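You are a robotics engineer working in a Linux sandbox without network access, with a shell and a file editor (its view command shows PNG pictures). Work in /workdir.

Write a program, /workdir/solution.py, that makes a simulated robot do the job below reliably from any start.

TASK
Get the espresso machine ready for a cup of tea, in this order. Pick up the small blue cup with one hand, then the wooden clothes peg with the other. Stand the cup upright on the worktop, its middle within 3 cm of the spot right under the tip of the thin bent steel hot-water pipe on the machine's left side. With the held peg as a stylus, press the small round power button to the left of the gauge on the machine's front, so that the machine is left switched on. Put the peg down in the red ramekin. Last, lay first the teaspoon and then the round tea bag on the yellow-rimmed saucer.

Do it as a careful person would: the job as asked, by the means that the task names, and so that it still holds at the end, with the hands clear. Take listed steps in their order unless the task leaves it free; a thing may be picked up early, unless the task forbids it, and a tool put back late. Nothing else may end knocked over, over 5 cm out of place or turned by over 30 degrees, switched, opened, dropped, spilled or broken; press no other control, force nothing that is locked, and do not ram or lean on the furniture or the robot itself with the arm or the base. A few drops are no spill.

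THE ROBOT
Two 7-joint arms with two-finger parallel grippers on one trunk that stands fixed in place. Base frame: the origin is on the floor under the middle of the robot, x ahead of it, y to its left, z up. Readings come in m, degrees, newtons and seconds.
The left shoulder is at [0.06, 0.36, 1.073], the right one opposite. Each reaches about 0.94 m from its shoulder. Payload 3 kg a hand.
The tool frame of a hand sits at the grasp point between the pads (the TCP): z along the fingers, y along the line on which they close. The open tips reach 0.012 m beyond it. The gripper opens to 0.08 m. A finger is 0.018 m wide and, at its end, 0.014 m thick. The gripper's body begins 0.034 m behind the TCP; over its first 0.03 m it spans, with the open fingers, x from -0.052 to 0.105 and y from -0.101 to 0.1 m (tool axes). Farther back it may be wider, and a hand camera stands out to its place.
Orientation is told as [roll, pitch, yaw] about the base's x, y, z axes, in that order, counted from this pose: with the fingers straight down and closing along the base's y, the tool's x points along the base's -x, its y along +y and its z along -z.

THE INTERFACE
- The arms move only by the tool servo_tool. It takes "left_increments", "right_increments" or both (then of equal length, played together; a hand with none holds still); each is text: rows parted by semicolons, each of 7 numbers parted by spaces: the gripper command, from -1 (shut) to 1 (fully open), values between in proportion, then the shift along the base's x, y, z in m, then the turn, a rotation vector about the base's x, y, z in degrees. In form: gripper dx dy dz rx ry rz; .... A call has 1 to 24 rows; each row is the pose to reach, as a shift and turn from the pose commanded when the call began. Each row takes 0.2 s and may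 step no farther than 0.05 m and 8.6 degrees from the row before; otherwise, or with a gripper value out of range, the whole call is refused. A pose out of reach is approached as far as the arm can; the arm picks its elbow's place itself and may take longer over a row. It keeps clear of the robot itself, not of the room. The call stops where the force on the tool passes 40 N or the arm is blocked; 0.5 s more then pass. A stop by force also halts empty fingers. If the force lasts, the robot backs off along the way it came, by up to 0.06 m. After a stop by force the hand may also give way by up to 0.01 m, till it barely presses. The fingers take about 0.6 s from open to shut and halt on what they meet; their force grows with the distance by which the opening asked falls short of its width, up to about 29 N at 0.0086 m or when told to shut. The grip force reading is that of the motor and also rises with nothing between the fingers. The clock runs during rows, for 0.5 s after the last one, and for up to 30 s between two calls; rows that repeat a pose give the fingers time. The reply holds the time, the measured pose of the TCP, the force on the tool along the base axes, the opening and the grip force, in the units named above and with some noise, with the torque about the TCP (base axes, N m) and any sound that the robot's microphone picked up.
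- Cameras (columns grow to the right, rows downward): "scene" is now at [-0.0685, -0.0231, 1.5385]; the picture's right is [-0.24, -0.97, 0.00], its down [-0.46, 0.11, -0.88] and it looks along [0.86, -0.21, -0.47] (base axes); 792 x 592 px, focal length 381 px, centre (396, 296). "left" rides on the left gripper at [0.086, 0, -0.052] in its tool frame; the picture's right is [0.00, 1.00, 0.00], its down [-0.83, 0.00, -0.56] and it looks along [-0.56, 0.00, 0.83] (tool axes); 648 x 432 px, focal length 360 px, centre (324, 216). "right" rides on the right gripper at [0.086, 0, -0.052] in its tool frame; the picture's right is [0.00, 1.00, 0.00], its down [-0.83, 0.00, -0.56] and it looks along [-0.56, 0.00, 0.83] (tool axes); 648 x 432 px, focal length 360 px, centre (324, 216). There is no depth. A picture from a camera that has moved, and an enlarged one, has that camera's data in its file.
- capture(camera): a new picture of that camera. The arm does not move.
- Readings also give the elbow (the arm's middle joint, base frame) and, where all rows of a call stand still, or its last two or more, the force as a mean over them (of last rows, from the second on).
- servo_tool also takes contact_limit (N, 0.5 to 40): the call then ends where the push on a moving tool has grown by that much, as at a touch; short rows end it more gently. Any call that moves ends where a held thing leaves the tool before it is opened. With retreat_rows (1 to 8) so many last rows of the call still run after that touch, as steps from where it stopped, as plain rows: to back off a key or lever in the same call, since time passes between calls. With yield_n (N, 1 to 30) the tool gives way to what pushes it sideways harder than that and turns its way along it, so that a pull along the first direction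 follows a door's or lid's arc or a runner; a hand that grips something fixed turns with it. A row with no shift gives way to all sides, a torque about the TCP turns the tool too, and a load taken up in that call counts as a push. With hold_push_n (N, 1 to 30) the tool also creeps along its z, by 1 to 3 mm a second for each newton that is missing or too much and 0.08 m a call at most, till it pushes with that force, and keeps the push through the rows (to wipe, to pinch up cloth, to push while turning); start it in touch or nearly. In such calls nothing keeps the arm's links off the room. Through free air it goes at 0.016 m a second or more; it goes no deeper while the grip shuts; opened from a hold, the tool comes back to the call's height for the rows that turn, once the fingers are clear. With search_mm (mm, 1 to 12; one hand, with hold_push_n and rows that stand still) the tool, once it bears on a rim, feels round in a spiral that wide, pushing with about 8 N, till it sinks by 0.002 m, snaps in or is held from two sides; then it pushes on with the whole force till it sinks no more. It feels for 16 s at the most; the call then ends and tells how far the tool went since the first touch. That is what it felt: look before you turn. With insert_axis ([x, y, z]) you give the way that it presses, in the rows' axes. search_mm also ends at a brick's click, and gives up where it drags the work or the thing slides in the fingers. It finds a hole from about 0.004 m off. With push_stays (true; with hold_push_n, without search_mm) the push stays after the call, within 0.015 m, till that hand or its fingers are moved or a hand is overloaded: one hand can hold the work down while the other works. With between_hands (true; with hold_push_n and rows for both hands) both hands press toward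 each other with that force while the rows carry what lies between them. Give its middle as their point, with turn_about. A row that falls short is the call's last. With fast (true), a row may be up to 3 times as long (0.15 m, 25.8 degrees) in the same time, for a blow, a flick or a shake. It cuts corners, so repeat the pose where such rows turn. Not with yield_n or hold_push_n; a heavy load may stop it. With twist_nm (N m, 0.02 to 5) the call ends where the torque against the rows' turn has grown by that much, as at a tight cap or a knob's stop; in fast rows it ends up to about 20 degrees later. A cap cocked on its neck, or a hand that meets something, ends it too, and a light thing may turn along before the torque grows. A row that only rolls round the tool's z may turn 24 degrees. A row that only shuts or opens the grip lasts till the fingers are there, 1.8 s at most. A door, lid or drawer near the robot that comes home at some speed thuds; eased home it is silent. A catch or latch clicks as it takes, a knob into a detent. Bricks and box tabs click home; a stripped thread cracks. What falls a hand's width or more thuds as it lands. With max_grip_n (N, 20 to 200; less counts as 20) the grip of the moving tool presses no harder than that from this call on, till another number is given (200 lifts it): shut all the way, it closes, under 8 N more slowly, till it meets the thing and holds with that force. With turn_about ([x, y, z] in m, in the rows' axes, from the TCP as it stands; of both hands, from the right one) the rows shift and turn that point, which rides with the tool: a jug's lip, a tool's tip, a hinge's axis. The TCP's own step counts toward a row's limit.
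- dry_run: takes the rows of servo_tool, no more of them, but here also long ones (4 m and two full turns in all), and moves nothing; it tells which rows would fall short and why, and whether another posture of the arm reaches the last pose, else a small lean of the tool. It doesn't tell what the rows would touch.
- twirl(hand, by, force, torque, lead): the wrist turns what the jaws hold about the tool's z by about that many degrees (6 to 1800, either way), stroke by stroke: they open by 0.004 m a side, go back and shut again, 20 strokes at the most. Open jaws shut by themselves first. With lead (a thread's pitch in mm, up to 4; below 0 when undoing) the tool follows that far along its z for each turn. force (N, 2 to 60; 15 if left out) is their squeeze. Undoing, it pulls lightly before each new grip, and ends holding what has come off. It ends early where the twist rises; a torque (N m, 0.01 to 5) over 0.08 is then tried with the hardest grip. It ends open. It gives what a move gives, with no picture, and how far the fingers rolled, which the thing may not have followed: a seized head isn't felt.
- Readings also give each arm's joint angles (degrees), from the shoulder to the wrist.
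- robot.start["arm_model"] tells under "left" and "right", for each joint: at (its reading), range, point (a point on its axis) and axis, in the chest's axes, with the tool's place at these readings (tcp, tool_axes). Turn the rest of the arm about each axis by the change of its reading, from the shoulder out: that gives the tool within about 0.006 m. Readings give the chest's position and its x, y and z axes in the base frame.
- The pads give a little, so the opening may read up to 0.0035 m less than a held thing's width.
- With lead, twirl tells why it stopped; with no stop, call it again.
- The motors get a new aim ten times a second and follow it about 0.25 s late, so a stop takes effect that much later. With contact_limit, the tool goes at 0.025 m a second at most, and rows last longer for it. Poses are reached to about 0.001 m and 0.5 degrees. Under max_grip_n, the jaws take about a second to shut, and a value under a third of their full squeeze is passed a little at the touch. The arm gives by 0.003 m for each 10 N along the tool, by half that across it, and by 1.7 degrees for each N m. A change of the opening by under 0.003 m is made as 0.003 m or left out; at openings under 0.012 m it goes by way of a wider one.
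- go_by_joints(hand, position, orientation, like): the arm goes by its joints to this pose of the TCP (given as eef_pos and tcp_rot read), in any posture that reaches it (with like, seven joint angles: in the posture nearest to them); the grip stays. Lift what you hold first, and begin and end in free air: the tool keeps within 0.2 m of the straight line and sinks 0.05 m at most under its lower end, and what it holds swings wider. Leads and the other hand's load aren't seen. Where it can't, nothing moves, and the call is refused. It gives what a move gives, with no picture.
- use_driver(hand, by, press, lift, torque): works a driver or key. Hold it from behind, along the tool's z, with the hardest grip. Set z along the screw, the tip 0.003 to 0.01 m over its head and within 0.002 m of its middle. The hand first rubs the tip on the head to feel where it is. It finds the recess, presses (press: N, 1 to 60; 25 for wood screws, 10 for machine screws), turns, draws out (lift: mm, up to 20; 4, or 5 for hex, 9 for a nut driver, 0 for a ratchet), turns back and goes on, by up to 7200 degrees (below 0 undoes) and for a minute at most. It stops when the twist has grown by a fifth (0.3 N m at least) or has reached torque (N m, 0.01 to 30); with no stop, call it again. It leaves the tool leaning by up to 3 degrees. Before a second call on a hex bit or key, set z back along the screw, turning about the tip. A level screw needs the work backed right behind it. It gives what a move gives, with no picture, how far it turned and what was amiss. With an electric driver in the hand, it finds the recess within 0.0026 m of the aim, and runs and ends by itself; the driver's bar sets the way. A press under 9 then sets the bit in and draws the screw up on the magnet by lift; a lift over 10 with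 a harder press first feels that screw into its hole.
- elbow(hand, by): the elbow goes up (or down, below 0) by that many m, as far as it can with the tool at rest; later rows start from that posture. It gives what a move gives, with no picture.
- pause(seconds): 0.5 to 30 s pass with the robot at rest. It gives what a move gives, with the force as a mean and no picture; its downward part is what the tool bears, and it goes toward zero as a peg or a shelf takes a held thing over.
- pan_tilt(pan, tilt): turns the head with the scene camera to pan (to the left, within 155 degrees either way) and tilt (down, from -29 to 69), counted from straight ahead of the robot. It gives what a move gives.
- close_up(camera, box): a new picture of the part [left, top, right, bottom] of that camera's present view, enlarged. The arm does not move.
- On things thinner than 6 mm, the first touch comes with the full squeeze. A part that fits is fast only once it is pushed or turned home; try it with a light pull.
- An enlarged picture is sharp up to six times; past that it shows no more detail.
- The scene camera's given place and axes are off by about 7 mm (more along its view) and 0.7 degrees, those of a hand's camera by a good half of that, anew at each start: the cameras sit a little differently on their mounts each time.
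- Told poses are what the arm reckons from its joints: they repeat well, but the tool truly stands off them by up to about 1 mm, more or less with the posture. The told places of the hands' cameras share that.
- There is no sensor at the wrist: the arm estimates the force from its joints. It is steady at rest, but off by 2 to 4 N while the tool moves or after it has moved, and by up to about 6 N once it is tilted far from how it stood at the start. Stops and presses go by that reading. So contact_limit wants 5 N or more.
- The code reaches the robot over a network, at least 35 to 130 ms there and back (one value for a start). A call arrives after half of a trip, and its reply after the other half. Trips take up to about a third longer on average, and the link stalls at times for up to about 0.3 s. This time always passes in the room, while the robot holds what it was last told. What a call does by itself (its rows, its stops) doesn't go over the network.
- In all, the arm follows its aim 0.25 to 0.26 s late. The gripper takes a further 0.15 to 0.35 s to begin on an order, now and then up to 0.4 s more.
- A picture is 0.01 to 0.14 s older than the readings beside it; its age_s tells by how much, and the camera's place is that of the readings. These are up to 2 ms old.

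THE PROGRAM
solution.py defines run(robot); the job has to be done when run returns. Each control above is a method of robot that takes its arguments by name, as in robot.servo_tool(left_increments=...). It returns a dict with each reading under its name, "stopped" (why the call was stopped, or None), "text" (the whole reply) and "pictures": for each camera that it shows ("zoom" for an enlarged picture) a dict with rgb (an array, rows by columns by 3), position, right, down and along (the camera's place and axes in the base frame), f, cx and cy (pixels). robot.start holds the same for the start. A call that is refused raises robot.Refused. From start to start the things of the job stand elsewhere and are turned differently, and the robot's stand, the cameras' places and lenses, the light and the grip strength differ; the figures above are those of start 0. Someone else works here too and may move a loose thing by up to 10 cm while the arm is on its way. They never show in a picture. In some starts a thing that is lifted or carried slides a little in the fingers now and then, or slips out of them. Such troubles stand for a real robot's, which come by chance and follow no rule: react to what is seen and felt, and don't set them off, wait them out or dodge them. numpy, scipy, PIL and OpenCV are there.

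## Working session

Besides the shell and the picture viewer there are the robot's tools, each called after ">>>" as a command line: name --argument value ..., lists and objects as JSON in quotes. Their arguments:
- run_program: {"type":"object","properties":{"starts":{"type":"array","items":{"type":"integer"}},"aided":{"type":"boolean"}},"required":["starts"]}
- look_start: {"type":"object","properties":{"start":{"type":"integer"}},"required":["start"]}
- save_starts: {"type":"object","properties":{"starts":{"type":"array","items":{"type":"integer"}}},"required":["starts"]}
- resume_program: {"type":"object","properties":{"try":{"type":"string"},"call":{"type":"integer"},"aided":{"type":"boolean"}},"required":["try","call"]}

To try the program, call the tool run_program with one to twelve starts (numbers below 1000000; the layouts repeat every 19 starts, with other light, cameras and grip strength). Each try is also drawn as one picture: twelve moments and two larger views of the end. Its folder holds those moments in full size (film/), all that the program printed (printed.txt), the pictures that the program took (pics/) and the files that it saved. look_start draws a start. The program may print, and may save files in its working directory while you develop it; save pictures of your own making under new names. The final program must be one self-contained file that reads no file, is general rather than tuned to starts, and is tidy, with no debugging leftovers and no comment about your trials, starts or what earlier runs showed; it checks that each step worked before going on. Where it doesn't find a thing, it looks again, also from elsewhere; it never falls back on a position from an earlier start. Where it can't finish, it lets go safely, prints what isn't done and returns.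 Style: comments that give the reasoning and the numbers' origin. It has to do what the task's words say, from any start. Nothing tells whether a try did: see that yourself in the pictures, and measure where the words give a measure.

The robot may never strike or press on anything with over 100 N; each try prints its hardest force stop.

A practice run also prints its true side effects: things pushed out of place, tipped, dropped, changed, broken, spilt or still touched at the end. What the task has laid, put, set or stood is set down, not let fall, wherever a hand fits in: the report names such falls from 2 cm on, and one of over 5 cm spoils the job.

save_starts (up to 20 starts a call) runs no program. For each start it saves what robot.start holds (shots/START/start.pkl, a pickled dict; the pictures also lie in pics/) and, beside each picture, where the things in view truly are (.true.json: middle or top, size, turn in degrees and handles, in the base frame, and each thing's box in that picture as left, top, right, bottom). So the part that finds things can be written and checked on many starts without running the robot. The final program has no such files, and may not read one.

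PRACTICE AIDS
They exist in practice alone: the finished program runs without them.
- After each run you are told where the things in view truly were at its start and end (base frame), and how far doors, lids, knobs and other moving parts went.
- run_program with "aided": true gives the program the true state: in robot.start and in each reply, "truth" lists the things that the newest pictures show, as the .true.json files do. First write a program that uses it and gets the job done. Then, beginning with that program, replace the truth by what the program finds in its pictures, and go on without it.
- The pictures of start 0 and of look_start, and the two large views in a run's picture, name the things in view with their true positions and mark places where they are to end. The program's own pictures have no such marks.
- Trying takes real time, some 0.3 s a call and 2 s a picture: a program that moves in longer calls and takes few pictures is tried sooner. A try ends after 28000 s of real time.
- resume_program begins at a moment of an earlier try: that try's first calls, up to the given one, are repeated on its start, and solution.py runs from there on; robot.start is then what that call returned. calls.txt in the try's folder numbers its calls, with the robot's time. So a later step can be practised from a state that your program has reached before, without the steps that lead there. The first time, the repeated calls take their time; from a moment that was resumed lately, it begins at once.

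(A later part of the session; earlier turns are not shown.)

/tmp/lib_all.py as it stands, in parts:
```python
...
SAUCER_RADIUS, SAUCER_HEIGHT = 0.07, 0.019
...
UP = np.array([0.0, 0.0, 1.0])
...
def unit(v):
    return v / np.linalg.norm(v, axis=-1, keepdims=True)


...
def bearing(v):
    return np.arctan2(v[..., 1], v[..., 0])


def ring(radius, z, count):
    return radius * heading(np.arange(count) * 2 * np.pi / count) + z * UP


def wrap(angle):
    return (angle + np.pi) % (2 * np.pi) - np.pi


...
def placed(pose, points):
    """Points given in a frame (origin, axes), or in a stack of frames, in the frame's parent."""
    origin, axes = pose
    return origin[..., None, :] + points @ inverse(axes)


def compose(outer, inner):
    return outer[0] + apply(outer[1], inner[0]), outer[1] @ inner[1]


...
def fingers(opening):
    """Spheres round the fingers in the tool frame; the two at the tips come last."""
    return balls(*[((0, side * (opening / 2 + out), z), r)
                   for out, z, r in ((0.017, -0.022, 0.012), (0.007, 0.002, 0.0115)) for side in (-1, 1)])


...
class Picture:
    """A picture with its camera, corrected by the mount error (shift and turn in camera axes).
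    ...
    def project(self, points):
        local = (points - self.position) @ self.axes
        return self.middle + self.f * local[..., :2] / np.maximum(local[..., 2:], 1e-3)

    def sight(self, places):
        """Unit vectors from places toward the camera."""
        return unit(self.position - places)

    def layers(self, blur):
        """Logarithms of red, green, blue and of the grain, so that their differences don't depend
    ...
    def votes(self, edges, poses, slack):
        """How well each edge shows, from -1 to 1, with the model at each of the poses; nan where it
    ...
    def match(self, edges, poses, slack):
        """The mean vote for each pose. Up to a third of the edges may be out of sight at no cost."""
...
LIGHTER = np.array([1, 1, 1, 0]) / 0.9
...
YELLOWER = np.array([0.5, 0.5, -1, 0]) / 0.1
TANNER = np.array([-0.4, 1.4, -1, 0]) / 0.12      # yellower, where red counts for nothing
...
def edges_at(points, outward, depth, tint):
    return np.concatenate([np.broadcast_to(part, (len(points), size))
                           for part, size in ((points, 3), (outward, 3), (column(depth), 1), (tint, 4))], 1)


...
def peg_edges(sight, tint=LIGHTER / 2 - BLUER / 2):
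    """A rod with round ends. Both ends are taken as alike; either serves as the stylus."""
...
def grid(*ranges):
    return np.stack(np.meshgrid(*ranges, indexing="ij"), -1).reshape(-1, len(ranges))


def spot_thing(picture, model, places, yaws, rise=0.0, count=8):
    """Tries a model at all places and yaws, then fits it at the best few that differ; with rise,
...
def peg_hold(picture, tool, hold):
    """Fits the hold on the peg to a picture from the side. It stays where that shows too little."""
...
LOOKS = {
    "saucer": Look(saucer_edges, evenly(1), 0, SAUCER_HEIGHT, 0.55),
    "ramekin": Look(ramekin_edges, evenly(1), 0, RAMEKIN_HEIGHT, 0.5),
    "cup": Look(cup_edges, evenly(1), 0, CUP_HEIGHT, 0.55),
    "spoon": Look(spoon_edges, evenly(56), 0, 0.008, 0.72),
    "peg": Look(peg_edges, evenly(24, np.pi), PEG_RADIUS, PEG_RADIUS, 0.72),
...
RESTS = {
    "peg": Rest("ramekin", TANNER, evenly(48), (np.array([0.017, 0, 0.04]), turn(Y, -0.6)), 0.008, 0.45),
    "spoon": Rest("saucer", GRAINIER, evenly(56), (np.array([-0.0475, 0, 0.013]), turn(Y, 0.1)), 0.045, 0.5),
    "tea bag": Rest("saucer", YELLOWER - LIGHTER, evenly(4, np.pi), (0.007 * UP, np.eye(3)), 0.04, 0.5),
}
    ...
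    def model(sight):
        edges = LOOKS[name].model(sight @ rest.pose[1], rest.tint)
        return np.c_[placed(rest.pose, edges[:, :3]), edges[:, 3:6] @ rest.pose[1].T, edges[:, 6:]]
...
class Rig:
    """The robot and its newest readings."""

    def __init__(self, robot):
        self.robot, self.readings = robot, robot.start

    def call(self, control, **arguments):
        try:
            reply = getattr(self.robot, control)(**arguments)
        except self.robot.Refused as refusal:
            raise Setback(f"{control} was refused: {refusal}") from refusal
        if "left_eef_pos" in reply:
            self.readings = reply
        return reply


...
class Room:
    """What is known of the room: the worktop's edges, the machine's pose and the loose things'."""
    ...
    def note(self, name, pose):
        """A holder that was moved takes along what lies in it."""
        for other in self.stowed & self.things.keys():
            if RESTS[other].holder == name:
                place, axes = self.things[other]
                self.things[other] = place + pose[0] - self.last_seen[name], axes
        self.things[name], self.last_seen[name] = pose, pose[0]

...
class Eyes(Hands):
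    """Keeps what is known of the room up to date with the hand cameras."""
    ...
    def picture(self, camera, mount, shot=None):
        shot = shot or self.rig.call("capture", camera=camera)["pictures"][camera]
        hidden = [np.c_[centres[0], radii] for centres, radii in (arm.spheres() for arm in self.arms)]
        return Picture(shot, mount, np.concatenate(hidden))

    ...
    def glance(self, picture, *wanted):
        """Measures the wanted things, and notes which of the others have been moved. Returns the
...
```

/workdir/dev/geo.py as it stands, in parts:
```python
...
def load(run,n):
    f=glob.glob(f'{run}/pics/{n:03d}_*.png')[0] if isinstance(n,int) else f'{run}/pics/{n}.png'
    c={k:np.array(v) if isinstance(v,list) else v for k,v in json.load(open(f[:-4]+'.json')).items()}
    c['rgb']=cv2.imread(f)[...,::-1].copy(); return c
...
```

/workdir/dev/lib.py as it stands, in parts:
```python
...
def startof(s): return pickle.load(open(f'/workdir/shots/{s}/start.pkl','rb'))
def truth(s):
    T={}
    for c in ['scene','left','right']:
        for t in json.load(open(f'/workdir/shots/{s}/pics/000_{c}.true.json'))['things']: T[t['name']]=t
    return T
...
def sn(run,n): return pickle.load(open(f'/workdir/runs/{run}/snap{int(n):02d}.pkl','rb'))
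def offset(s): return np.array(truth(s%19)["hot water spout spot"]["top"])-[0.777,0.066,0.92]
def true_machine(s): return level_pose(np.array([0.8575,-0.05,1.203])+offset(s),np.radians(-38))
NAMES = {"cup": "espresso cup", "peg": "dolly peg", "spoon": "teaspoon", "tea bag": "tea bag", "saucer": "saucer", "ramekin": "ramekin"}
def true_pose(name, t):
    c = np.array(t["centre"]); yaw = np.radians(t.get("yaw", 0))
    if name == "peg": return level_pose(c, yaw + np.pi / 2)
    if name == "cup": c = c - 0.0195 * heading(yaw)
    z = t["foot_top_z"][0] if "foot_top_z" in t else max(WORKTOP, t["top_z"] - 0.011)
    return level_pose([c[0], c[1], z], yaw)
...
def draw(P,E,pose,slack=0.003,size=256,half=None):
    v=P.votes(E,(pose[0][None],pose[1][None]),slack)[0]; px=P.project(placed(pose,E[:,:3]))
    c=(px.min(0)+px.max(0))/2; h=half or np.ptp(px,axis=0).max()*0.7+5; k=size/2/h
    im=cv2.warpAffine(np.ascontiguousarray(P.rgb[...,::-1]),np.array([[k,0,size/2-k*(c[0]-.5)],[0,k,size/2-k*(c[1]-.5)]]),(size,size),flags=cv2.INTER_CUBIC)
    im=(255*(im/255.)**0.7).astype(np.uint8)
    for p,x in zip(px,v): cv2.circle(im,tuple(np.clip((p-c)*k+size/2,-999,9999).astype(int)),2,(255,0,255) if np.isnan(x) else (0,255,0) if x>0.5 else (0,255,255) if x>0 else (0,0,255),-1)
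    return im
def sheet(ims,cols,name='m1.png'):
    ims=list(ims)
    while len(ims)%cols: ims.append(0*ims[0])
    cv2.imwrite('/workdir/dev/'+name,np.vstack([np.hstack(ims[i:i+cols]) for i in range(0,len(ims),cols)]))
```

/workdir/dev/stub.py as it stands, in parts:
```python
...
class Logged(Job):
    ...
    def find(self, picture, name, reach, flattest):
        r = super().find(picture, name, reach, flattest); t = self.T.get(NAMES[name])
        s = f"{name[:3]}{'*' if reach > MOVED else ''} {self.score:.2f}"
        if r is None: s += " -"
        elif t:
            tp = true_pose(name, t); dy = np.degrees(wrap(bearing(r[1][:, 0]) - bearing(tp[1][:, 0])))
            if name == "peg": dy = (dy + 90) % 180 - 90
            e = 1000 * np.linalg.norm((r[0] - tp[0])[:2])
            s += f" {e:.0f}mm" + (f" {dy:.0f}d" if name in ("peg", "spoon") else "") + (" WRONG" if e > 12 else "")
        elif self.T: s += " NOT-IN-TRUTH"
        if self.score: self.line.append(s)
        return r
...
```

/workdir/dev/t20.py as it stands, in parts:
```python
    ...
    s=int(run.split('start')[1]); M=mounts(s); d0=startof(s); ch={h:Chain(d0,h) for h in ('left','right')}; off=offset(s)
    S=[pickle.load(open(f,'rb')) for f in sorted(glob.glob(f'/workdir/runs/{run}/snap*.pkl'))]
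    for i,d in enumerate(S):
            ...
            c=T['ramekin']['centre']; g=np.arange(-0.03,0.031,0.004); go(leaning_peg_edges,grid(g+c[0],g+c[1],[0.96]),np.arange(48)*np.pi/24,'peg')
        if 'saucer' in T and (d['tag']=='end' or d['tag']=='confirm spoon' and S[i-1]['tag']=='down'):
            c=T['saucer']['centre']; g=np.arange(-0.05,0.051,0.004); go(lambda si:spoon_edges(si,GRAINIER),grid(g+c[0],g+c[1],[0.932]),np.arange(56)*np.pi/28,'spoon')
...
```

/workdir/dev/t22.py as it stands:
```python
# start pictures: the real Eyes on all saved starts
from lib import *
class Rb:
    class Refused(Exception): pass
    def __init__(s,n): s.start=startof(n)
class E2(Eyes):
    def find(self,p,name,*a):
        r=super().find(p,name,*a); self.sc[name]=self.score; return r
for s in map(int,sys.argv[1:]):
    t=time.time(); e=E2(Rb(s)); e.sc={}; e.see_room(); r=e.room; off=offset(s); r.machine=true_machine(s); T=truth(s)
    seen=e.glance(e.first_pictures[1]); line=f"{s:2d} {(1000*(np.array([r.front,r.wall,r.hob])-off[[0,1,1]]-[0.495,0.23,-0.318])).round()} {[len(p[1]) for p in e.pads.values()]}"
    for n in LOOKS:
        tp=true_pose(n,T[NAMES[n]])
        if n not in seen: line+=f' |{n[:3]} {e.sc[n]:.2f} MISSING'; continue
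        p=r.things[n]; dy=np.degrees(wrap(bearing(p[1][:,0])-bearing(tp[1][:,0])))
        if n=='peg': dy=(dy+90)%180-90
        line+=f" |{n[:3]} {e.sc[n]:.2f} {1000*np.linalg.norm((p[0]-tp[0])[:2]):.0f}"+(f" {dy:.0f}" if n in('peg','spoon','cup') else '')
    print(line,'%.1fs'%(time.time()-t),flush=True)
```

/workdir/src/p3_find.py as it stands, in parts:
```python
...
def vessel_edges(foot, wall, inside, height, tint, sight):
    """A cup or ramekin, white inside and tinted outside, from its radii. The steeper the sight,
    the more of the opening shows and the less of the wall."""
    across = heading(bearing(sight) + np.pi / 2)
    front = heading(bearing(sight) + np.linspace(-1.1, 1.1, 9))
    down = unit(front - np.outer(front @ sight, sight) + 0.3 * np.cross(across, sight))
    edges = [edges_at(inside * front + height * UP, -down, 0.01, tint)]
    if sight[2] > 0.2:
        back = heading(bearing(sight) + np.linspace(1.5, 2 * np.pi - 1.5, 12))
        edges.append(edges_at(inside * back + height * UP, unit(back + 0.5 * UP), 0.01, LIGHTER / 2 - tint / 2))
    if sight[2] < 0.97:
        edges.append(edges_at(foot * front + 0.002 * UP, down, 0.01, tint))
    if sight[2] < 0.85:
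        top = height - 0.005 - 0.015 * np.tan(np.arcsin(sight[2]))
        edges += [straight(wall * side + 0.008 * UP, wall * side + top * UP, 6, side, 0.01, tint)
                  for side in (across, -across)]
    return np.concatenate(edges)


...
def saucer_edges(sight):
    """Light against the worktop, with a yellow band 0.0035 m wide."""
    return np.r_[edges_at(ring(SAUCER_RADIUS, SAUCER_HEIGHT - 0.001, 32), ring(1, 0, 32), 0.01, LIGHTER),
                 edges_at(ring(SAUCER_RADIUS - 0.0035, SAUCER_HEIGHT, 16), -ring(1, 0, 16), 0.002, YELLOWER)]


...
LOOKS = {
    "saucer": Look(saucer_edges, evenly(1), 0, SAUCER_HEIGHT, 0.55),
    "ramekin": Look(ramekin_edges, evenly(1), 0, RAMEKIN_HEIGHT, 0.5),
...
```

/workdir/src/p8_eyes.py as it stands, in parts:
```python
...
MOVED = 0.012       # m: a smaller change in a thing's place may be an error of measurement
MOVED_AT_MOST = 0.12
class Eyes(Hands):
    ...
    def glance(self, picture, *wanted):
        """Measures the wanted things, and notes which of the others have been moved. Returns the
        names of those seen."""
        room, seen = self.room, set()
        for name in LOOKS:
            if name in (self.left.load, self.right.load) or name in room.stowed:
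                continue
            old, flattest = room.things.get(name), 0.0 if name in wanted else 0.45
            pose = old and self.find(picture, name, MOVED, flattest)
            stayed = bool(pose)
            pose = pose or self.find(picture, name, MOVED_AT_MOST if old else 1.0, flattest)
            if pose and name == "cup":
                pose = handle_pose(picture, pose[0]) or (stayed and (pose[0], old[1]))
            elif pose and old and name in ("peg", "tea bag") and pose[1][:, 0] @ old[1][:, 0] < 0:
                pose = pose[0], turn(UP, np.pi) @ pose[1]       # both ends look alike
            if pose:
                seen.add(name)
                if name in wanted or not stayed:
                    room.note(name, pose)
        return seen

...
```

View /workdir/dev/m1.png

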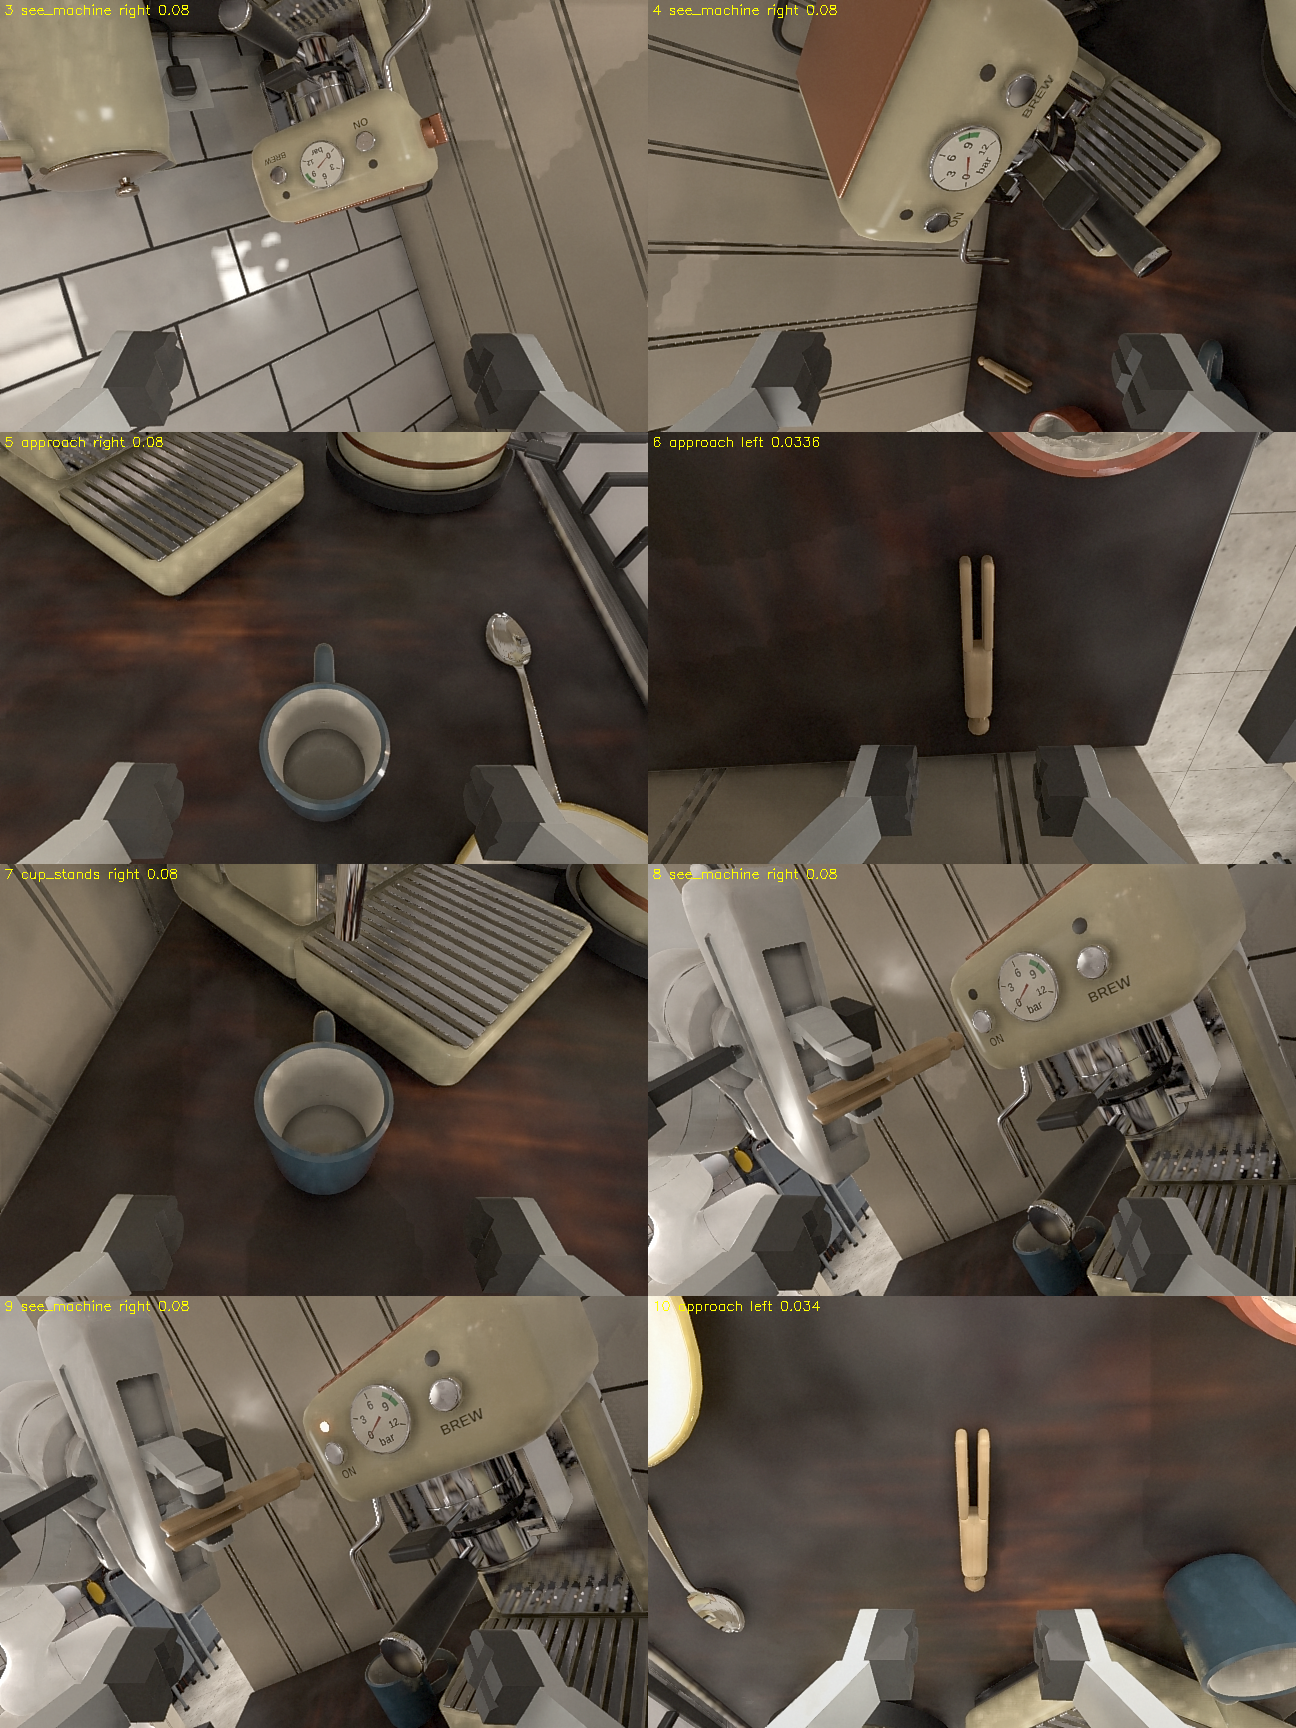

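```bash
cd /workdir/dev; cat > t23.py <<'E'
# glance on the old close-up snaps
from lib import *
class Rb:
    class Refused(Exception): pass
    def __init__(s,n): s.start=startof(n)
class E2(Eyes):
    def find(self,p,name,*a):
        r=super().find(p,name,*a); self.sc[name]=max(self.score,self.sc.get(name,0)); return r
for run in sys.argv[1:]:
    s=int(run.split('start')[1]); e=E2(Rb(s)); off=offset(s); known={}
    for n,t in truth(s).items(): known[n]=t
    for f in sorted(glob.glob(f'/workdir/runs/{run}/snap*.pkl')):
        d=pickle.load(open(f,'rb')); known.update(d['truth'])
        if not d['tag'].startswith('confirm'): continue
        name=d['tag'][8:]
        e.rig.readings=d['readings']
        for a in e.arms: a.load,a.hold=d['loads'][a.side]
        e.room=r=Room(0.495+off[0],0.23+off[1],-0.318+off[1]); r.machine=true_machine(s)
        for n in LOOKS:
            if n not in (e.left.load,e.right.load):
                tp=true_pose(n,known[NAMES[n]]); r.note(n,tp)
                if n in RESTS and tp[0][2]>0.929: r.stowed.add(n)
        T=dict(r.things); e.sc={}
        arm=e.left if d['side']=='left' else e.right
        seen=e.glance(e.picture(arm.side,arm.mount,d['shot']),name)
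        line=f"{run[4:]} {f[-6:-4]} {d['side'][0]} {name:8s}"
        for n in sorted(e.sc,key=lambda n:n!=name):
            if n not in seen:
                if n==name or e.sc[n]>0.45: line+=f' |{n[:3]} {e.sc[n]:.2f} '+('MISSING' if n==name else '-')
                continue
            p=r.things[n]; dy=np.degrees(wrap(bearing(p[1][:,0])-bearing(T[n][1][:,0]))); er=1000*np.linalg.norm((p[0]-T[n][0])[:2])
            if n==name or er>0: line+=f" |{n[:3]} {e.sc[n]:.2f} {er:.0f}"+(f" {dy:.0f}" if n in('peg','spoon','cup') else '')+(' WRONG' if er>8 else '')
        print(line,flush=True)
E
python3 t23.py 007_start0 008_start2 008_start4 008_start16 008_start17 008_start22 008_start28
```

```text
start0 03 r cup      |cup 0.93 2 0 |peg 0.57 -
start0 06 l peg      |peg 0.96 1 -0
start0 11 r cup      |cup 0.90 2 -2
start0 18 r ramekin  |ram 0.93 5
start0 22 r spoon    |spo 1.00 1 0
start0 25 r saucer   |sau 0.70 3
start0 27 r spoon    |spo 0.52 MISSING
start0 28 r tea bag  |tea 1.00 1 |spo 0.48 -
start0 31 r saucer   |sau 0.68 4
start0 33 r tea bag  |tea 0.37 MISSING
start2 03 r cup      |cup 0.94 1 0 |peg 0.45 -
start2 06 l peg      |peg 0.92 2 -0
start2 11 r cup      |cup 0.88 MISSING
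start2 18 r ramekin  |ram 0.68 5
start2 22 r spoon    |spo 0.99 2 2
start2 25 r saucer   |sau 0.95 3
start2 27 r spoon    |spo 0.51 MISSING
start2 28 r tea bag  |tea 1.00 2 |sau 0.50 - |spo 0.54 -
start2 31 r saucer   |sau 0.73 3
start2 33 r tea bag 
start4 03 r cup      |cup 0.91 2 0
start4 06 l peg      |peg 0.91 1 -1
start4 11 r cup      |cup 0.89 2 0
start4 20 r ramekin  |ram 0.86 2
start4 24 r spoon    |spo 1.00 2 1
start4 27 r saucer   |sau 0.98 0
start4 29 r spoon    |spo 0.57 MISSING
start4 30 r tea bag  |tea 1.00 1 |ram 0.48 - |spo 0.63 -
start4 33 r saucer   |sau 0.87 2 |spo 0.49 -
start4 35 r tea bag 
start16 03 r cup      |cup 0.92 1 0
start16 06 l peg      |peg 0.92 1 0
start16 11 r cup      |cup 0.94 1 2
start16 18 r ramekin  |ram 0.82 7
start16 22 r spoon    |spo 1.00 2 1
start16 29 r spoon    |spo 0.00 MISSING
start17 03 r cup      |cup 0.91 2 -4
start17 06 l peg      |peg 0.90 3 1
start17 11 r cup      |cup 0.94 3 5
start17 18 r ramekin  |ram 0.80 4 |tea 0.77 -
start17 22 r spoon    |spo 1.00 3 1 |tea 0.59 -
start17 25 r saucer   |sau 0.66 3
start17 27 r spoon    |spo 0.47 MISSING |ram 0.46 -
start17 28 r tea bag  |tea 1.00 1 |sau 0.47 - |spo 0.53 -
start17 31 r saucer   |sau 0.77 3 |spo 0.58 -
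start17 33 r tea bag  |spo 0.53 -
start22 03 r cup      |cup 0.94 2 0 |peg 0.56 -
start22 08 l peg      |peg 0.89 1 0
start22 13 r cup      |cup 0.60 MISSING
start22 20 r ramekin  |ram 0.86 5
start22 24 r spoon    |spo 1.00 1 0
start22 27 r saucer   |sau 0.60 3 |tea 0.62 -
start22 29 r spoon    |spo 0.42 MISSING |tea 0.62 -
start22 30 r tea bag  |tea 1.00 0 |sau 0.50 - |spo 0.52 -
start22 33 r saucer   |sau 0.70 4 |spo 0.47 -
start22 35 r tea bag  |spo 0.56 -
start28 03 r cup      |cup 0.92 1 0 |sau 0.47 -
start28 06 l peg      |peg 0.92 0 0
start28 11 r cup      |cup 0.93 1 2
start28 18 r ramekin  |ram 0.81 2
start28 22 r spoon    |spo 1.00 2 -0
start28 25 r saucer   |sau 0.66 0
start28 27 r spoon    |spo 0.52 MISSING
start28 28 r tea bag  |tea 1.00 2 |sau 0.47 - |spo 0.51 -
start28 31 r saucer   |sau 0.69 3
start28 33 r tea bag  |spo 0.52 -
```

```bash
cd /workdir/dev; cat > t24.py <<'E'
from lib import *
class Rb:
    class Refused(Exception): pass
    def __init__(s,n): s.start=startof(n)
ims=[]
for a in sys.argv[1:]:
    run,n,name=a.split(':'); s=int(run.split('start')[1]); e=Eyes(Rb(s)); d=sn(run,n); e.rig.readings=d['readings']
    for a in e.arms: a.load,a.hold=d['loads'][a.side]
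    arm=e.left if d['side']=='left' else e.right
    P=e.picture(arm.side,arm.mount,d['shot']); tp=true_pose(name,d['truth'][NAMES[name]])
    E=LOOKS[name].model(P.sight(tp[0])@tp[1])
    sc,pose=spot_thing(P,LOOKS[name].model,tp[0]+grid(np.arange(-2,3)*0.004,np.arange(-2,3)*0.004,[0]),LOOKS[name].yaws)
    v=P.votes(E,(pose[0][None],pose[1][None]),0.002)[0]; px=P.project(placed(pose,E[:,:3]))
    im=(255*(P.rgb[...,::-1]/255.)**0.7).astype(np.uint8).copy(); im[np.isnan(P.layers(1)[...,0])]//=2
    for p,x in zip(px,v): cv2.circle(im,tuple(np.clip(p,-999,9999).astype(int)),3,(255,0,255) if np.isnan(x) else (0,255,0) if x>0.5 else (0,255,255) if x>0 else (0,0,255),-1)
    cv2.putText(im,f"{run} {n} {sc:.2f}",(4,14),0,0.5,(0,255,255),1); ims.append(im)
sheet(ims,2)
E
python3 t24.py 008_start22:27:saucer 008_start28:25:saucer 007_start0:31:saucer 008_start17:25:saucer 008_start22:13:cup 008_start2:18:ramekin
```

```text
(no output)
```

View /workdir/dev/m1.png

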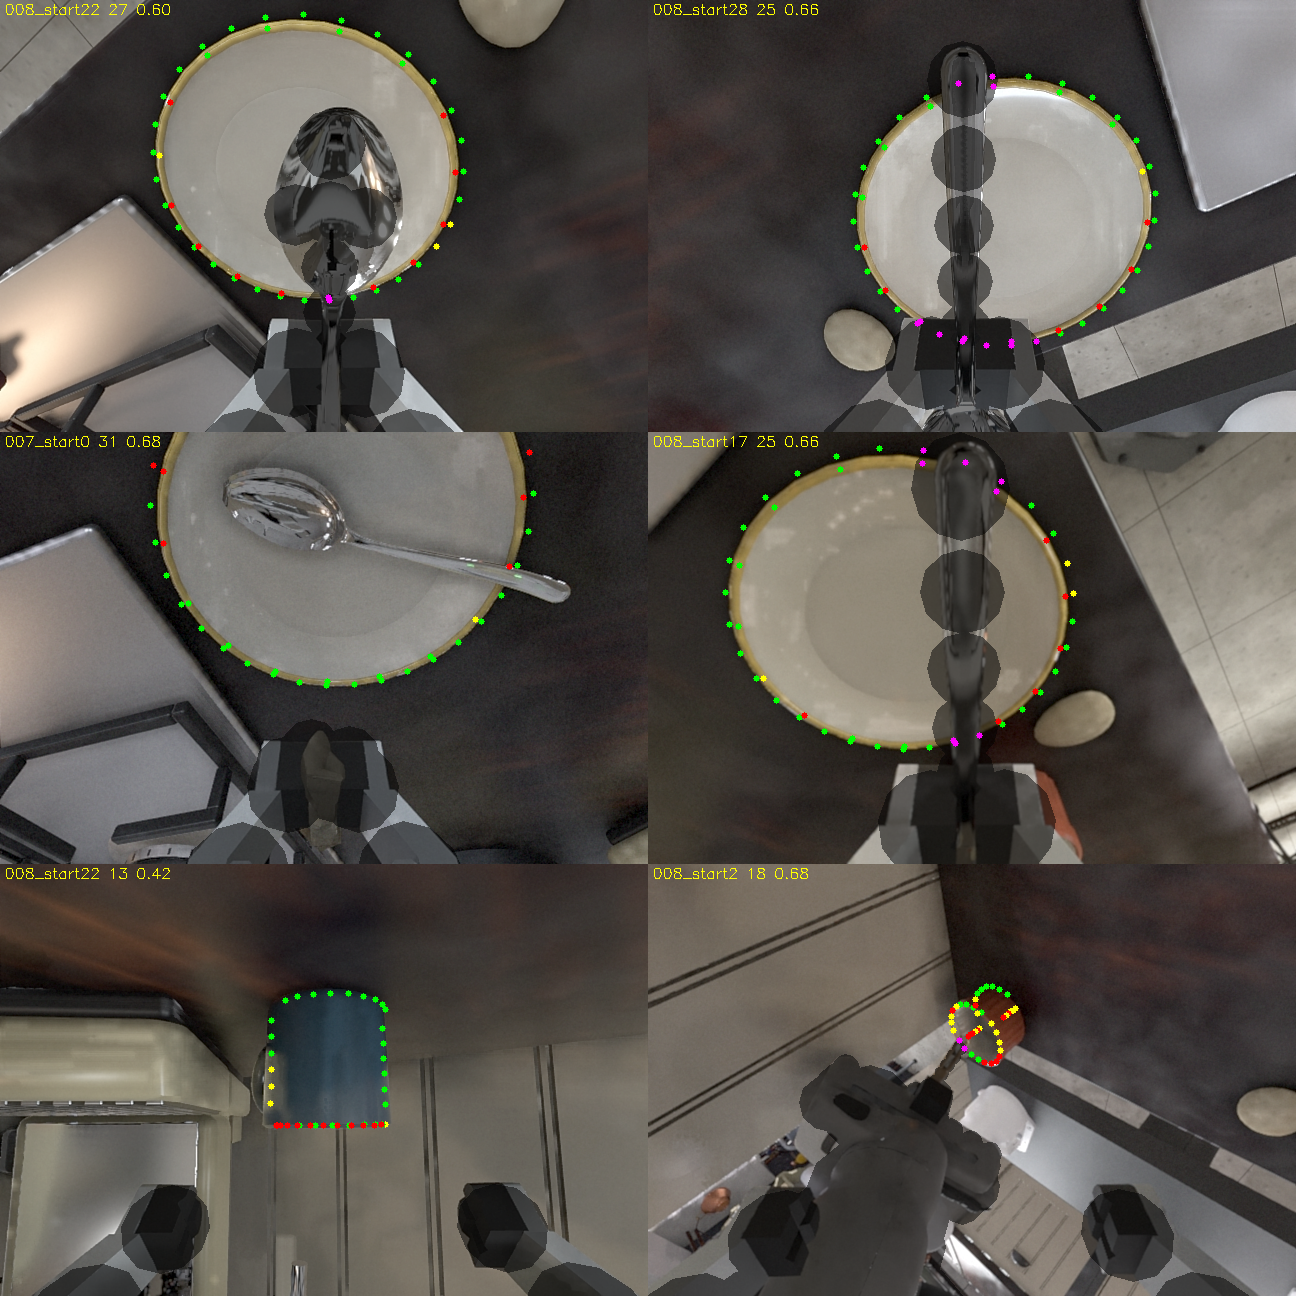

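```bash
cd /workdir/dev; cat > t25.py <<'E'
from lib import *
class Rb:
    class Refused(Exception): pass
    def __init__(s,n): s.start=startof(n)
data=[]
for run in '007_start0 008_start2 008_start4 008_start16 008_start17 008_start22 008_start28'.split():
    s=int(run.split('start')[1]); e=Eyes(Rb(s))
    for f in sorted(glob.glob(f'/workdir/runs/{run}/snap*.pkl')):
        d=pickle.load(open(f,'rb'))
        if d['tag'] not in('confirm saucer','confirm spoon') or 'saucer' not in d['truth']: continue
        e.rig.readings=d['readings']
        for a in e.arms: a.load,a.hold=d['loads'][a.side]
        P=e.picture('right',e.right.mount,d['shot']); tp=true_pose('saucer',d['truth']['saucer'])
        if P.sight(tp[0])@P.axes[:,2]<-0.9: data.append((P,tp))
print(len(data), tp)
G=grid(np.arange(-4,5)*0.001,np.arange(-4,5)*0.001,[0])
for h in (0.014,0.016,0.018,0.02):
  for r in (0.066,0.067,0.068,0.069,0.07):
    out=[]
    for band in (0.003,0.0035,0.004):
        E=np.r_[edges_at(ring(r,h-0.001,32),ring(1,0,32),0.01,LIGHTER),edges_at(ring(r-band,h,16),-ring(1,0,16),0.002,YELLOWER)]
        sc=[P.match(E,(tp[0]+G,np.broadcast_to(np.eye(3),(len(G),3,3))),0.002) for P,tp in data]
        out.append(f"{np.mean([x.max() for x in sc]):.2f} {np.min([x.max() for x in sc]):.2f} e{1000*np.mean([np.linalg.norm(G[x.argmax()]) for x in sc]):.1f}")
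    print(h,r,out)
E
python3 t25.py
```

```text
19 (array([ 0.64, -0.18,  0.92]), array([[1., 0., 0.],
       [0., 1., 0.],
       [0., 0., 1.]]))
0.014 0.066 ['0.62 0.51 e3.2', '0.60 0.50 e3.9', '0.59 0.49 e4.0']
0.014 0.067 ['0.73 0.63 e2.5', '0.71 0.60 e2.8', '0.68 0.59 e3.3']
0.014 0.068 ['0.85 0.70 e1.6', '0.83 0.69 e1.5', '0.80 0.68 e1.6']
0.014 0.069 ['0.95 0.83 e1.6', '0.95 0.82 e1.5', '0.94 0.80 e1.4']
0.014 0.07 ['0.97 0.83 e1.8', '0.98 0.83 e1.8', '0.98 0.83 e1.7']
0.016 0.066 ['0.72 0.61 e2.6', '0.69 0.58 e3.0', '0.67 0.57 e3.3']
0.016 0.067 ['0.85 0.72 e2.1', '0.83 0.71 e2.1', '0.79 0.69 e2.5']
0.016 0.068 ['0.95 0.83 e1.5', '0.94 0.82 e1.4', '0.93 0.81 e1.4']
0.016 0.069 ['0.97 0.82 e1.7', '0.98 0.83 e1.6', '0.97 0.82 e1.5']
0.016 0.07 ['0.95 0.82 e1.5', '0.98 0.85 e1.8', '0.98 0.87 e1.7']
0.018 0.066 ['0.84 0.71 e2.8', '0.81 0.69 e3.2', '0.78 0.70 e3.3']
0.018 0.067 ['0.94 0.83 e2.1', '0.94 0.82 e2.0', '0.92 0.81 e2.2']
0.018 0.068 ['0.97 0.81 e1.9', '0.97 0.82 e1.7', '0.97 0.82 e1.8']
0.018 0.069 ['0.95 0.81 e2.2', '0.98 0.86 e2.4', '0.98 0.89 e2.3']
0.018 0.07 ['0.76 0.59 e2.2', '0.87 0.72 e2.0', '0.95 0.87 e2.2']
0.02 0.066 ['0.93 0.79 e2.9', '0.93 0.79 e3.1', '0.91 0.77 e3.2']
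0.02 0.067 ['0.97 0.83 e2.7', '0.97 0.84 e2.8', '0.97 0.84 e2.8']
0.02 0.068 ['0.95 0.81 e3.1', '0.97 0.86 e3.2', '0.98 0.88 e3.1']
0.02 0.069 ['0.76 0.61 e3.0', '0.89 0.76 e3.1', '0.95 0.85 e3.3']
0.02 0.07 ['0.50 0.28 e2.6', '0.58 0.35 e2.6', '0.70 0.47 e2.7']
```

```bash
cd /workdir; python3 - <<'E'
import re
def sub(f,a,b):
    s=open(f).read(); assert s.count(a)==1,(f,a,s.count(a)); open(f,'w').write(s.replace(a,b))
sub('src/p3_find.py','''    """Light against the worktop, with a yellow band 0.0035 m wide."""
    return np.r_[edges_at(ring(SAUCER_RADIUS, SAUCER_HEIGHT - 0.001, 32), ring(1, 0, 32), 0.01, LIGHTER),
                 edges_at(ring(SAUCER_RADIUS - 0.0035, SAUCER_HEIGHT, 16), -ring(1, 0, 16), 0.002, YELLOWER)]''','''    """Light against the worktop, with a yellow band 0.004 m wide."""
    return np.r_[edges_at(ring(SAUCER_RADIUS, 0.015, 32), ring(1, 0, 32), 0.01, LIGHTER),
                 edges_at(ring(SAUCER_RADIUS - 0.004, 0.016, 16), -ring(1, 0, 16), 0.002, YELLOWER)]''')
sub('src/p3_find.py','SAUCER_HEIGHT, 0.55)','SAUCER_HEIGHT, 0.65)')
sub('src/p3_find.py','down = unit(front - np.outer(front @ sight, sight) + 0.3 * np.cross(across, sight))','down = sight[2] * front - np.hypot(*sight[:2]) * UP')
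sub('src/p8_eyes.py','''            pose = old and self.find(picture, name, MOVED, flattest)
            stayed = bool(pose)
            pose = pose or self.find(picture, name, MOVED_AT_MOST if old else 1.0, flattest)
''','''            pose = old and self.find(picture, name, MOVED, flattest)
            pose = pose or self.find(picture, name, MOVED_AT_MOST if old else 1.0, flattest)
            stayed = old and pose and np.linalg.norm(pose[0] - old[0]) < MOVED
''')
E
cd dev; python3 t23.py 007_start0 008_start2 008_start4 008_start16 008_start17 008_start22 008_start28 | grep -v " spoon  \|tea bag  "; python3 t22.py 0 3 7 9 11 13 20 25 31 37; python3 - <<'E'
import pickle,glob
print([pickle.load(open(f,'rb'))['tag'] for f in sorted(glob.glob('/workdir/runs/008_start2/snap*'))])
E
```

```text
start0 03 r cup      |cup 0.93 2 0 |peg 0.57 -
start0 06 l peg      |peg 0.96 1 -0
start0 11 r cup      |cup 0.90 2 -2
start0 18 r ramekin  |ram 0.92 5
start0 25 r saucer   |sau 1.00 2 |ram 0.49 -
start0 31 r saucer   |sau 0.99 3
start2 03 r cup      |cup 0.94 1 0 |peg 0.45 -
start2 06 l peg      |peg 0.92 2 -0
start2 11 r cup      |cup 0.94 3 0
start2 18 r ramekin  |ram 0.68 5
start2 25 r saucer   |sau 1.00 2
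start2 31 r saucer   |sau 0.97 0
start2 33 r tea bag 
start4 03 r cup      |cup 0.91 2 0
start4 06 l peg      |peg 0.91 1 -1
start4 11 r cup      |cup 0.89 2 0
start4 20 r ramekin  |ram 0.86 2
start4 27 r saucer   |sau 1.00 1
start4 33 r saucer   |sau 0.98 2 |spo 0.49 -
start4 35 r tea bag 
start16 03 r cup      |cup 0.92 1 0
start16 06 l peg      |peg 0.92 1 0
start16 11 r cup      |cup 0.94 1 -2
start16 18 r ramekin  |ram 0.82 6
start17 03 r cup      |cup 0.91 2 -4
start17 06 l peg      |peg 0.90 3 1
start17 11 r cup      |cup 0.94 3 5
start17 18 r ramekin  |ram 0.80 4 |tea 0.77 -
start17 25 r saucer   |sau 1.00 1
start17 31 r saucer   |sau 0.89 2 |spo 0.58 -
start22 03 r cup      |cup 0.95 2 0 |peg 0.56 -
start22 08 l peg      |peg 0.89 1 0
start22 13 r cup      |cup 0.50 MISSING
start22 20 r ramekin  |ram 0.85 5
start22 27 r saucer   |sau 1.00 3 |tea 0.62 -
start22 33 r saucer   |sau 0.99 2 |spo 0.47 -
start28 03 r cup      |cup 0.92 1 0 |sau 0.47 -
start28 06 l peg      |peg 0.92 0 0
start28 11 r cup      |cup 0.93 1 2
start28 18 r ramekin  |ram 0.81 2
start28 25 r saucer   |sau 1.00 1
start28 31 r saucer   |sau 0.99 2
 0 [ 5.  0. -1.] [2, 2] |sau 0.99 5 |ram 0.83 8 |cup 0.81 5 0 |spo 0.96 7 -2 |peg 0.95 7 0 |tea 1.00 6 2.1s
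 3 [ 5. -5. -1.] [2, 2] |sau 0.99 1 |ram 0.82 2 |cup 0.86 1 4 |spo 0.95 1 4 |peg 0.86 2 1 |tea 0.99 1 2.2s
 7 [ 7. -3.  4.] [2, 2] |sau 1.00 4 |ram 0.90 3 |cup 0.85 4 0 |spo 0.98 5 -3 |peg 0.88 5 0 |tea 1.00 3 2.2s
 9 [-6.  1.  1.] [2, 2] |sau 0.99 2 |ram 0.86 3 |cup 0.80 2 0 |spo 0.98 2 -0 |peg 0.87 4 -0 |tea 1.00 3 2.3s
11 [ 7. -5. -3.] [2, 2] |sau 0.99 1 |ram 0.86 3 |cup 0.83 3 0 |spo 0.89 6 -0 |peg 0.90 4 -1 |tea 1.00 2 2.3s
13 [-5. -2. -5.] [2, 2] |sau 0.97 4 |ram 0.84 6 |cup 0.82 4 -4 |spo 0.88 7 -0 |peg 0.90 7 -0 |tea 1.00 4 2.3s
20 [-5.  1.  1.] [2, 2] |sau 0.99 2 |ram 0.87 3 |cup 0.85 2 0 |spo 0.86 2 -0 |peg 0.92 2 0 |tea 1.00 3 2.1s
25 [6. 1. 1.] [2, 2] |sau 1.00 1 |ram 0.88 1 |cup 0.85 2 0 |spo 0.98 3 1 |peg 0.94 3 0 |tea 1.00 1 2.2s
31 [-3. -0. -5.] [2, 2] |sau 0.99 4 |ram 0.82 7 |cup 0.83 5 0 |spo 0.93 4 -4 |peg 0.86 7 1 |tea 0.99 5 2.4s
37 [ 6. -0. -1.] [2, 2] |sau 0.99 0 |ram 0.83 3 |cup 0.87 0 0 |spo 0.95 1 -2 |peg 0.93 2 0 |tea 1.00 1 2.3s
['machine', 'machine zoom', 'confirm cup', 'grasp', 'lifted', 'confirm peg', 'grasp', 'lifted', 'cup at spot', 'down', 'confirm cup', 'machine', 'machine zoom', 'peg own', 'machine', 'machine zoom', 'peg own', 'confirm ramekin', 'peg own', 'down', 'peg in ramekin', 'confirm spoon', 'grasp', 'lifted', 'confirm saucer', 'down', 'confirm spoon', 'confirm tea bag', 'grasp', 'lifted', 'confirm saucer', 'down', 'confirm tea bag', 'end']
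```

```bash
cd /workdir/dev; cat > t26.py <<'E'
from lib import *
class Rb:
    class Refused(Exception): pass
    def __init__(s,n): s.start=startof(n)
ims=[]
for run in sys.argv[1:]:
    s=int(run.split('start')[1]); e=Eyes(Rb(s))
    for f in sorted(glob.glob(f'/workdir/runs/{run}/snap*.pkl')):
        d=pickle.load(open(f,'rb'))
        if d['tag'] not in('machine','confirm ramekin','see_machine','peg_in_hand') or d['loads']['left'][0]!='peg' or d['side']!='right': continue
        e.rig.readings=d['readings']
        for a in e.arms: a.load,a.hold=d['loads'][a.side]
        L=e.left; mount=d.get('mount',e.right.mount)
        fing=np.c_[placed(L.pose,fingers(L.opening)[:,:3]),fingers(L.opening)[:,3]]
        for k,hid in enumerate(((),fing)):
            P=Picture(d['shot'],mount,hid); print(run,f[-6:-4],k,end=''); h=peg_hold(P,L.pose,L.hold)
        pose=compose(L.pose,h); t=d['truth'].get('dolly peg')
        if t: print('      true off before',(1000*(t['centre']-compose(L.pose,L.hold)[0])@L.pose[1]).round(1),'after',(1000*(t['centre']-pose[0])@L.pose[1]).round(1),t.get('tilt'),np.degrees(np.arcsin(pose[1][2,0])).round(1))
        ims.append(draw(P,peg_edges(P.sight(pose[0])@pose[1],TANNER),pose))
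sheet(ims,6)
E
python3 t26.py 009_start1 007_start0 008_start2 008_start4 008_start16 008_start17 008_start22 008_start28
```

```text
009_start1 08 0   peg hold 0.62 [-0.0025  0.0035 -0.0075]
009_start1 08 1   peg hold 0.61 [-0.0006  0.0055 -0.0412]
      true off before [-0.9  0.5  2.7] after [ 0.   0.5 -1.9] 56 2.2
009_start1 09 0   peg hold 0.65 [-0.0019 -0.0009 -0.0094]
009_start1 09 1   peg hold 0.65 [-0.0008  0.0009 -0.0319]
      true off before [-0.7 -0.  -1.5] after [ 0.5 -0.  -1.6] 56 1.9
007_start0 12 0   peg hold 0.54 [-0.0018  0.0006  0.    ]
007_start0 12 1   peg hold 0.61 [-0.0042  0.001  -0.0013]
      true off before [ 0.5 -0.9 -0. ] after [ 4.8 -0.9 -1. ] 45 1.3
007_start0 15 0   peg hold 0.56 [-0.0036  0.001  -0.0019]
007_start0 15 1   peg hold 0.63 [-0.0041  0.0009 -0.0019]
      true off before [ 1.8 -1.4 -0.4] after [ 6.  -1.4 -1.2] 45 1.0
007_start0 18 0   peg hold 0.6 [-0.0038  0.004  -0.0112]
007_start0 18 1   peg hold 0.68 [-0.0042  0.0032  0.0038]
      true off before [ 0.5 -0.4  0.2] after [ 4.6 -0.4 -3.1] 34 34.5
008_start2 12 0   peg hold 0.64 [-0.0082  0.0009  0.0481]
008_start2 12 1   peg hold 0.72 [-0.0034  0.0008  0.0481]
      true off before [-3.3 -0.2  2. ] after [-0.4 -0.2 -0.2] 38 2.2
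008_start2 15 0   peg hold 0.63 [-0.0082  0.0002  0.0519]
008_start2 15 1   peg hold 0.73 [-0.004  -0.0004  0.0594]
      true off before [-2.8 -0.1  1.2] after [ 0.6 -0.1 -0.2] 38 2.4
008_start2 18 0   peg hold 0.35 [-0.0019  0.007  -0.0106]
008_start2 18 1   peg hold 0.42 [-0.0014  0.0082 -0.005 ]
      true off before [-3.2 -0.4  1.8] after [-1.8 -0.4 -6.3] 49 38.0
008_start4 13 0   peg hold 0.62 [ 0.     -0.0002 -0.0169]
008_start4 13 1   peg hold 0.62 [ 0.     -0.0001 -0.0188]
      true off before [ 1.2  0.3 -0. ] after [1.4 0.3 0.5] 80 7.4
008_start4 16 0   peg hold 0.61 [-0.0008 -0.0011 -0.0181]
008_start4 16 1   peg hold 0.61 [-0.0001 -0.0008 -0.02  ]
      true off before [ 0.4  0.3 -0.9] after [0.7 0.3 0.3] 80 7.5
008_start4 20 0   peg hold 0.67 [ 0.001  -0.0014 -0.0112]
008_start4 20 1   peg hold 0.76 [ 0.0021 -0.0012 -0.0112]
      true off before [ 1.   0.6 -0.9] after [-1.   0.6  0.6] 38 -36.7
008_start16 12 0   peg hold 0.57 [-0.0008  0.0029 -0.0056]
008_start16 12 1   peg hold 0.56 [-0.001   0.0029 -0.0038]
      true off before [ 0.2 -0.4 -0.1] after [ 1.3 -0.4 -3.1] 76 -0.8
008_start16 15 0   peg hold 0.59 [-0.0026  0.0029  0.0094]
008_start16 15 1   peg hold 0.59 [-0.0029  0.0028  0.0131]
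      true off before [ 0.6  0.5 -0.6] after [ 3.3  0.5 -3.1] 76 -0.4
008_start16 18 0   peg hold 0.65 [ 0.0044  0.0018 -0.0394]
008_start16 18 1   peg hold 0.71 [ 0.0025  0.0024 -0.0244]
      true off before [0.9 0.8 1.4] after [-1.4  0.8 -1.6] 39 -38.1
008_start17 12 0   peg hold 0.56 [ 0.0012 -0.0004  0.0538]
008_start17 12 1   peg hold 0.6 [-0.0004 -0.0002  0.0519]
      true off before [ 1.6 -0.1 -0.5] after [ 1.1 -0.1  1.4] 50 1.9
008_start17 15 0   peg hold 0.58 [ 0.0012 -0.0002  0.0462]
008_start17 15 1   peg hold 0.58 [ 0.0006 -0.0011  0.0356]
      true off before [ 1.  -0.1 -1.1] after [-0.2 -0.1  1.2] 50 1.3
008_start17 18 0   peg hold 0.78 [ 0.     -0.0004  0.    ]
008_start17 18 1   peg hold 0.71 [0.0039 0.0015 0.02  ]
      true off before [-0.2  0.7  1.9] after [-4.4  0.7  1. ] 39 -33.3
008_start22 14 0   peg hold 0.56 [0.0015 0.0009 0.05  ]
008_start22 14 1   peg hold 0.56 [0.0024 0.0004 0.0575]
      true off before [-0.3  0.2  3.2] after [-3.1  0.2  1. ] 48 -2.5
008_start22 17 0   peg hold 0.57 [0.0006 0.001  0.0406]
008_start22 17 1   peg hold 0.55 [0.0009 0.001  0.0425]
      true off before [-0.5  0.3  3. ] after [-1.6  0.3  0.6] 48 -2.0
008_start22 20 0   peg hold 0.42 [0.0005 0.0021 0.0869]
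008_start22 20 1   peg hold 0.51 [0.0011 0.0009 0.1038]
      true off before [-0.4  0.2  3. ] after [-2.2  0.2 -1.2] 42 -39.9
008_start28 12 0   peg hold 0.62 [-0.0019  0.0008  0.0425]
008_start28 12 1   peg hold 0.74 [0.0008 0.0005 0.0356]
      true off before [0.7 0.1 1.8] after [-0.7  0.1  0.3] 38 1.5
008_start28 15 0   peg hold 0.61 [-0.0026  0.0006  0.0406]
008_start28 15 1   peg hold 0.69 [0.0009 0.0005 0.0319]
      true off before [ 0.9 -0.7  1.9] after [-0.6 -0.7  0.5] 38 1.5
008_start28 18 0   peg hold 0.46 [-0.0038  0.0012  0.08  ]
008_start28 18 1   peg hold 0.42 [-0.0029 -0.0002  0.0912]
      true off before [ 1.6 -0.   1.7] after [ 2.7 -0.  -0.6] 54 38.6
```

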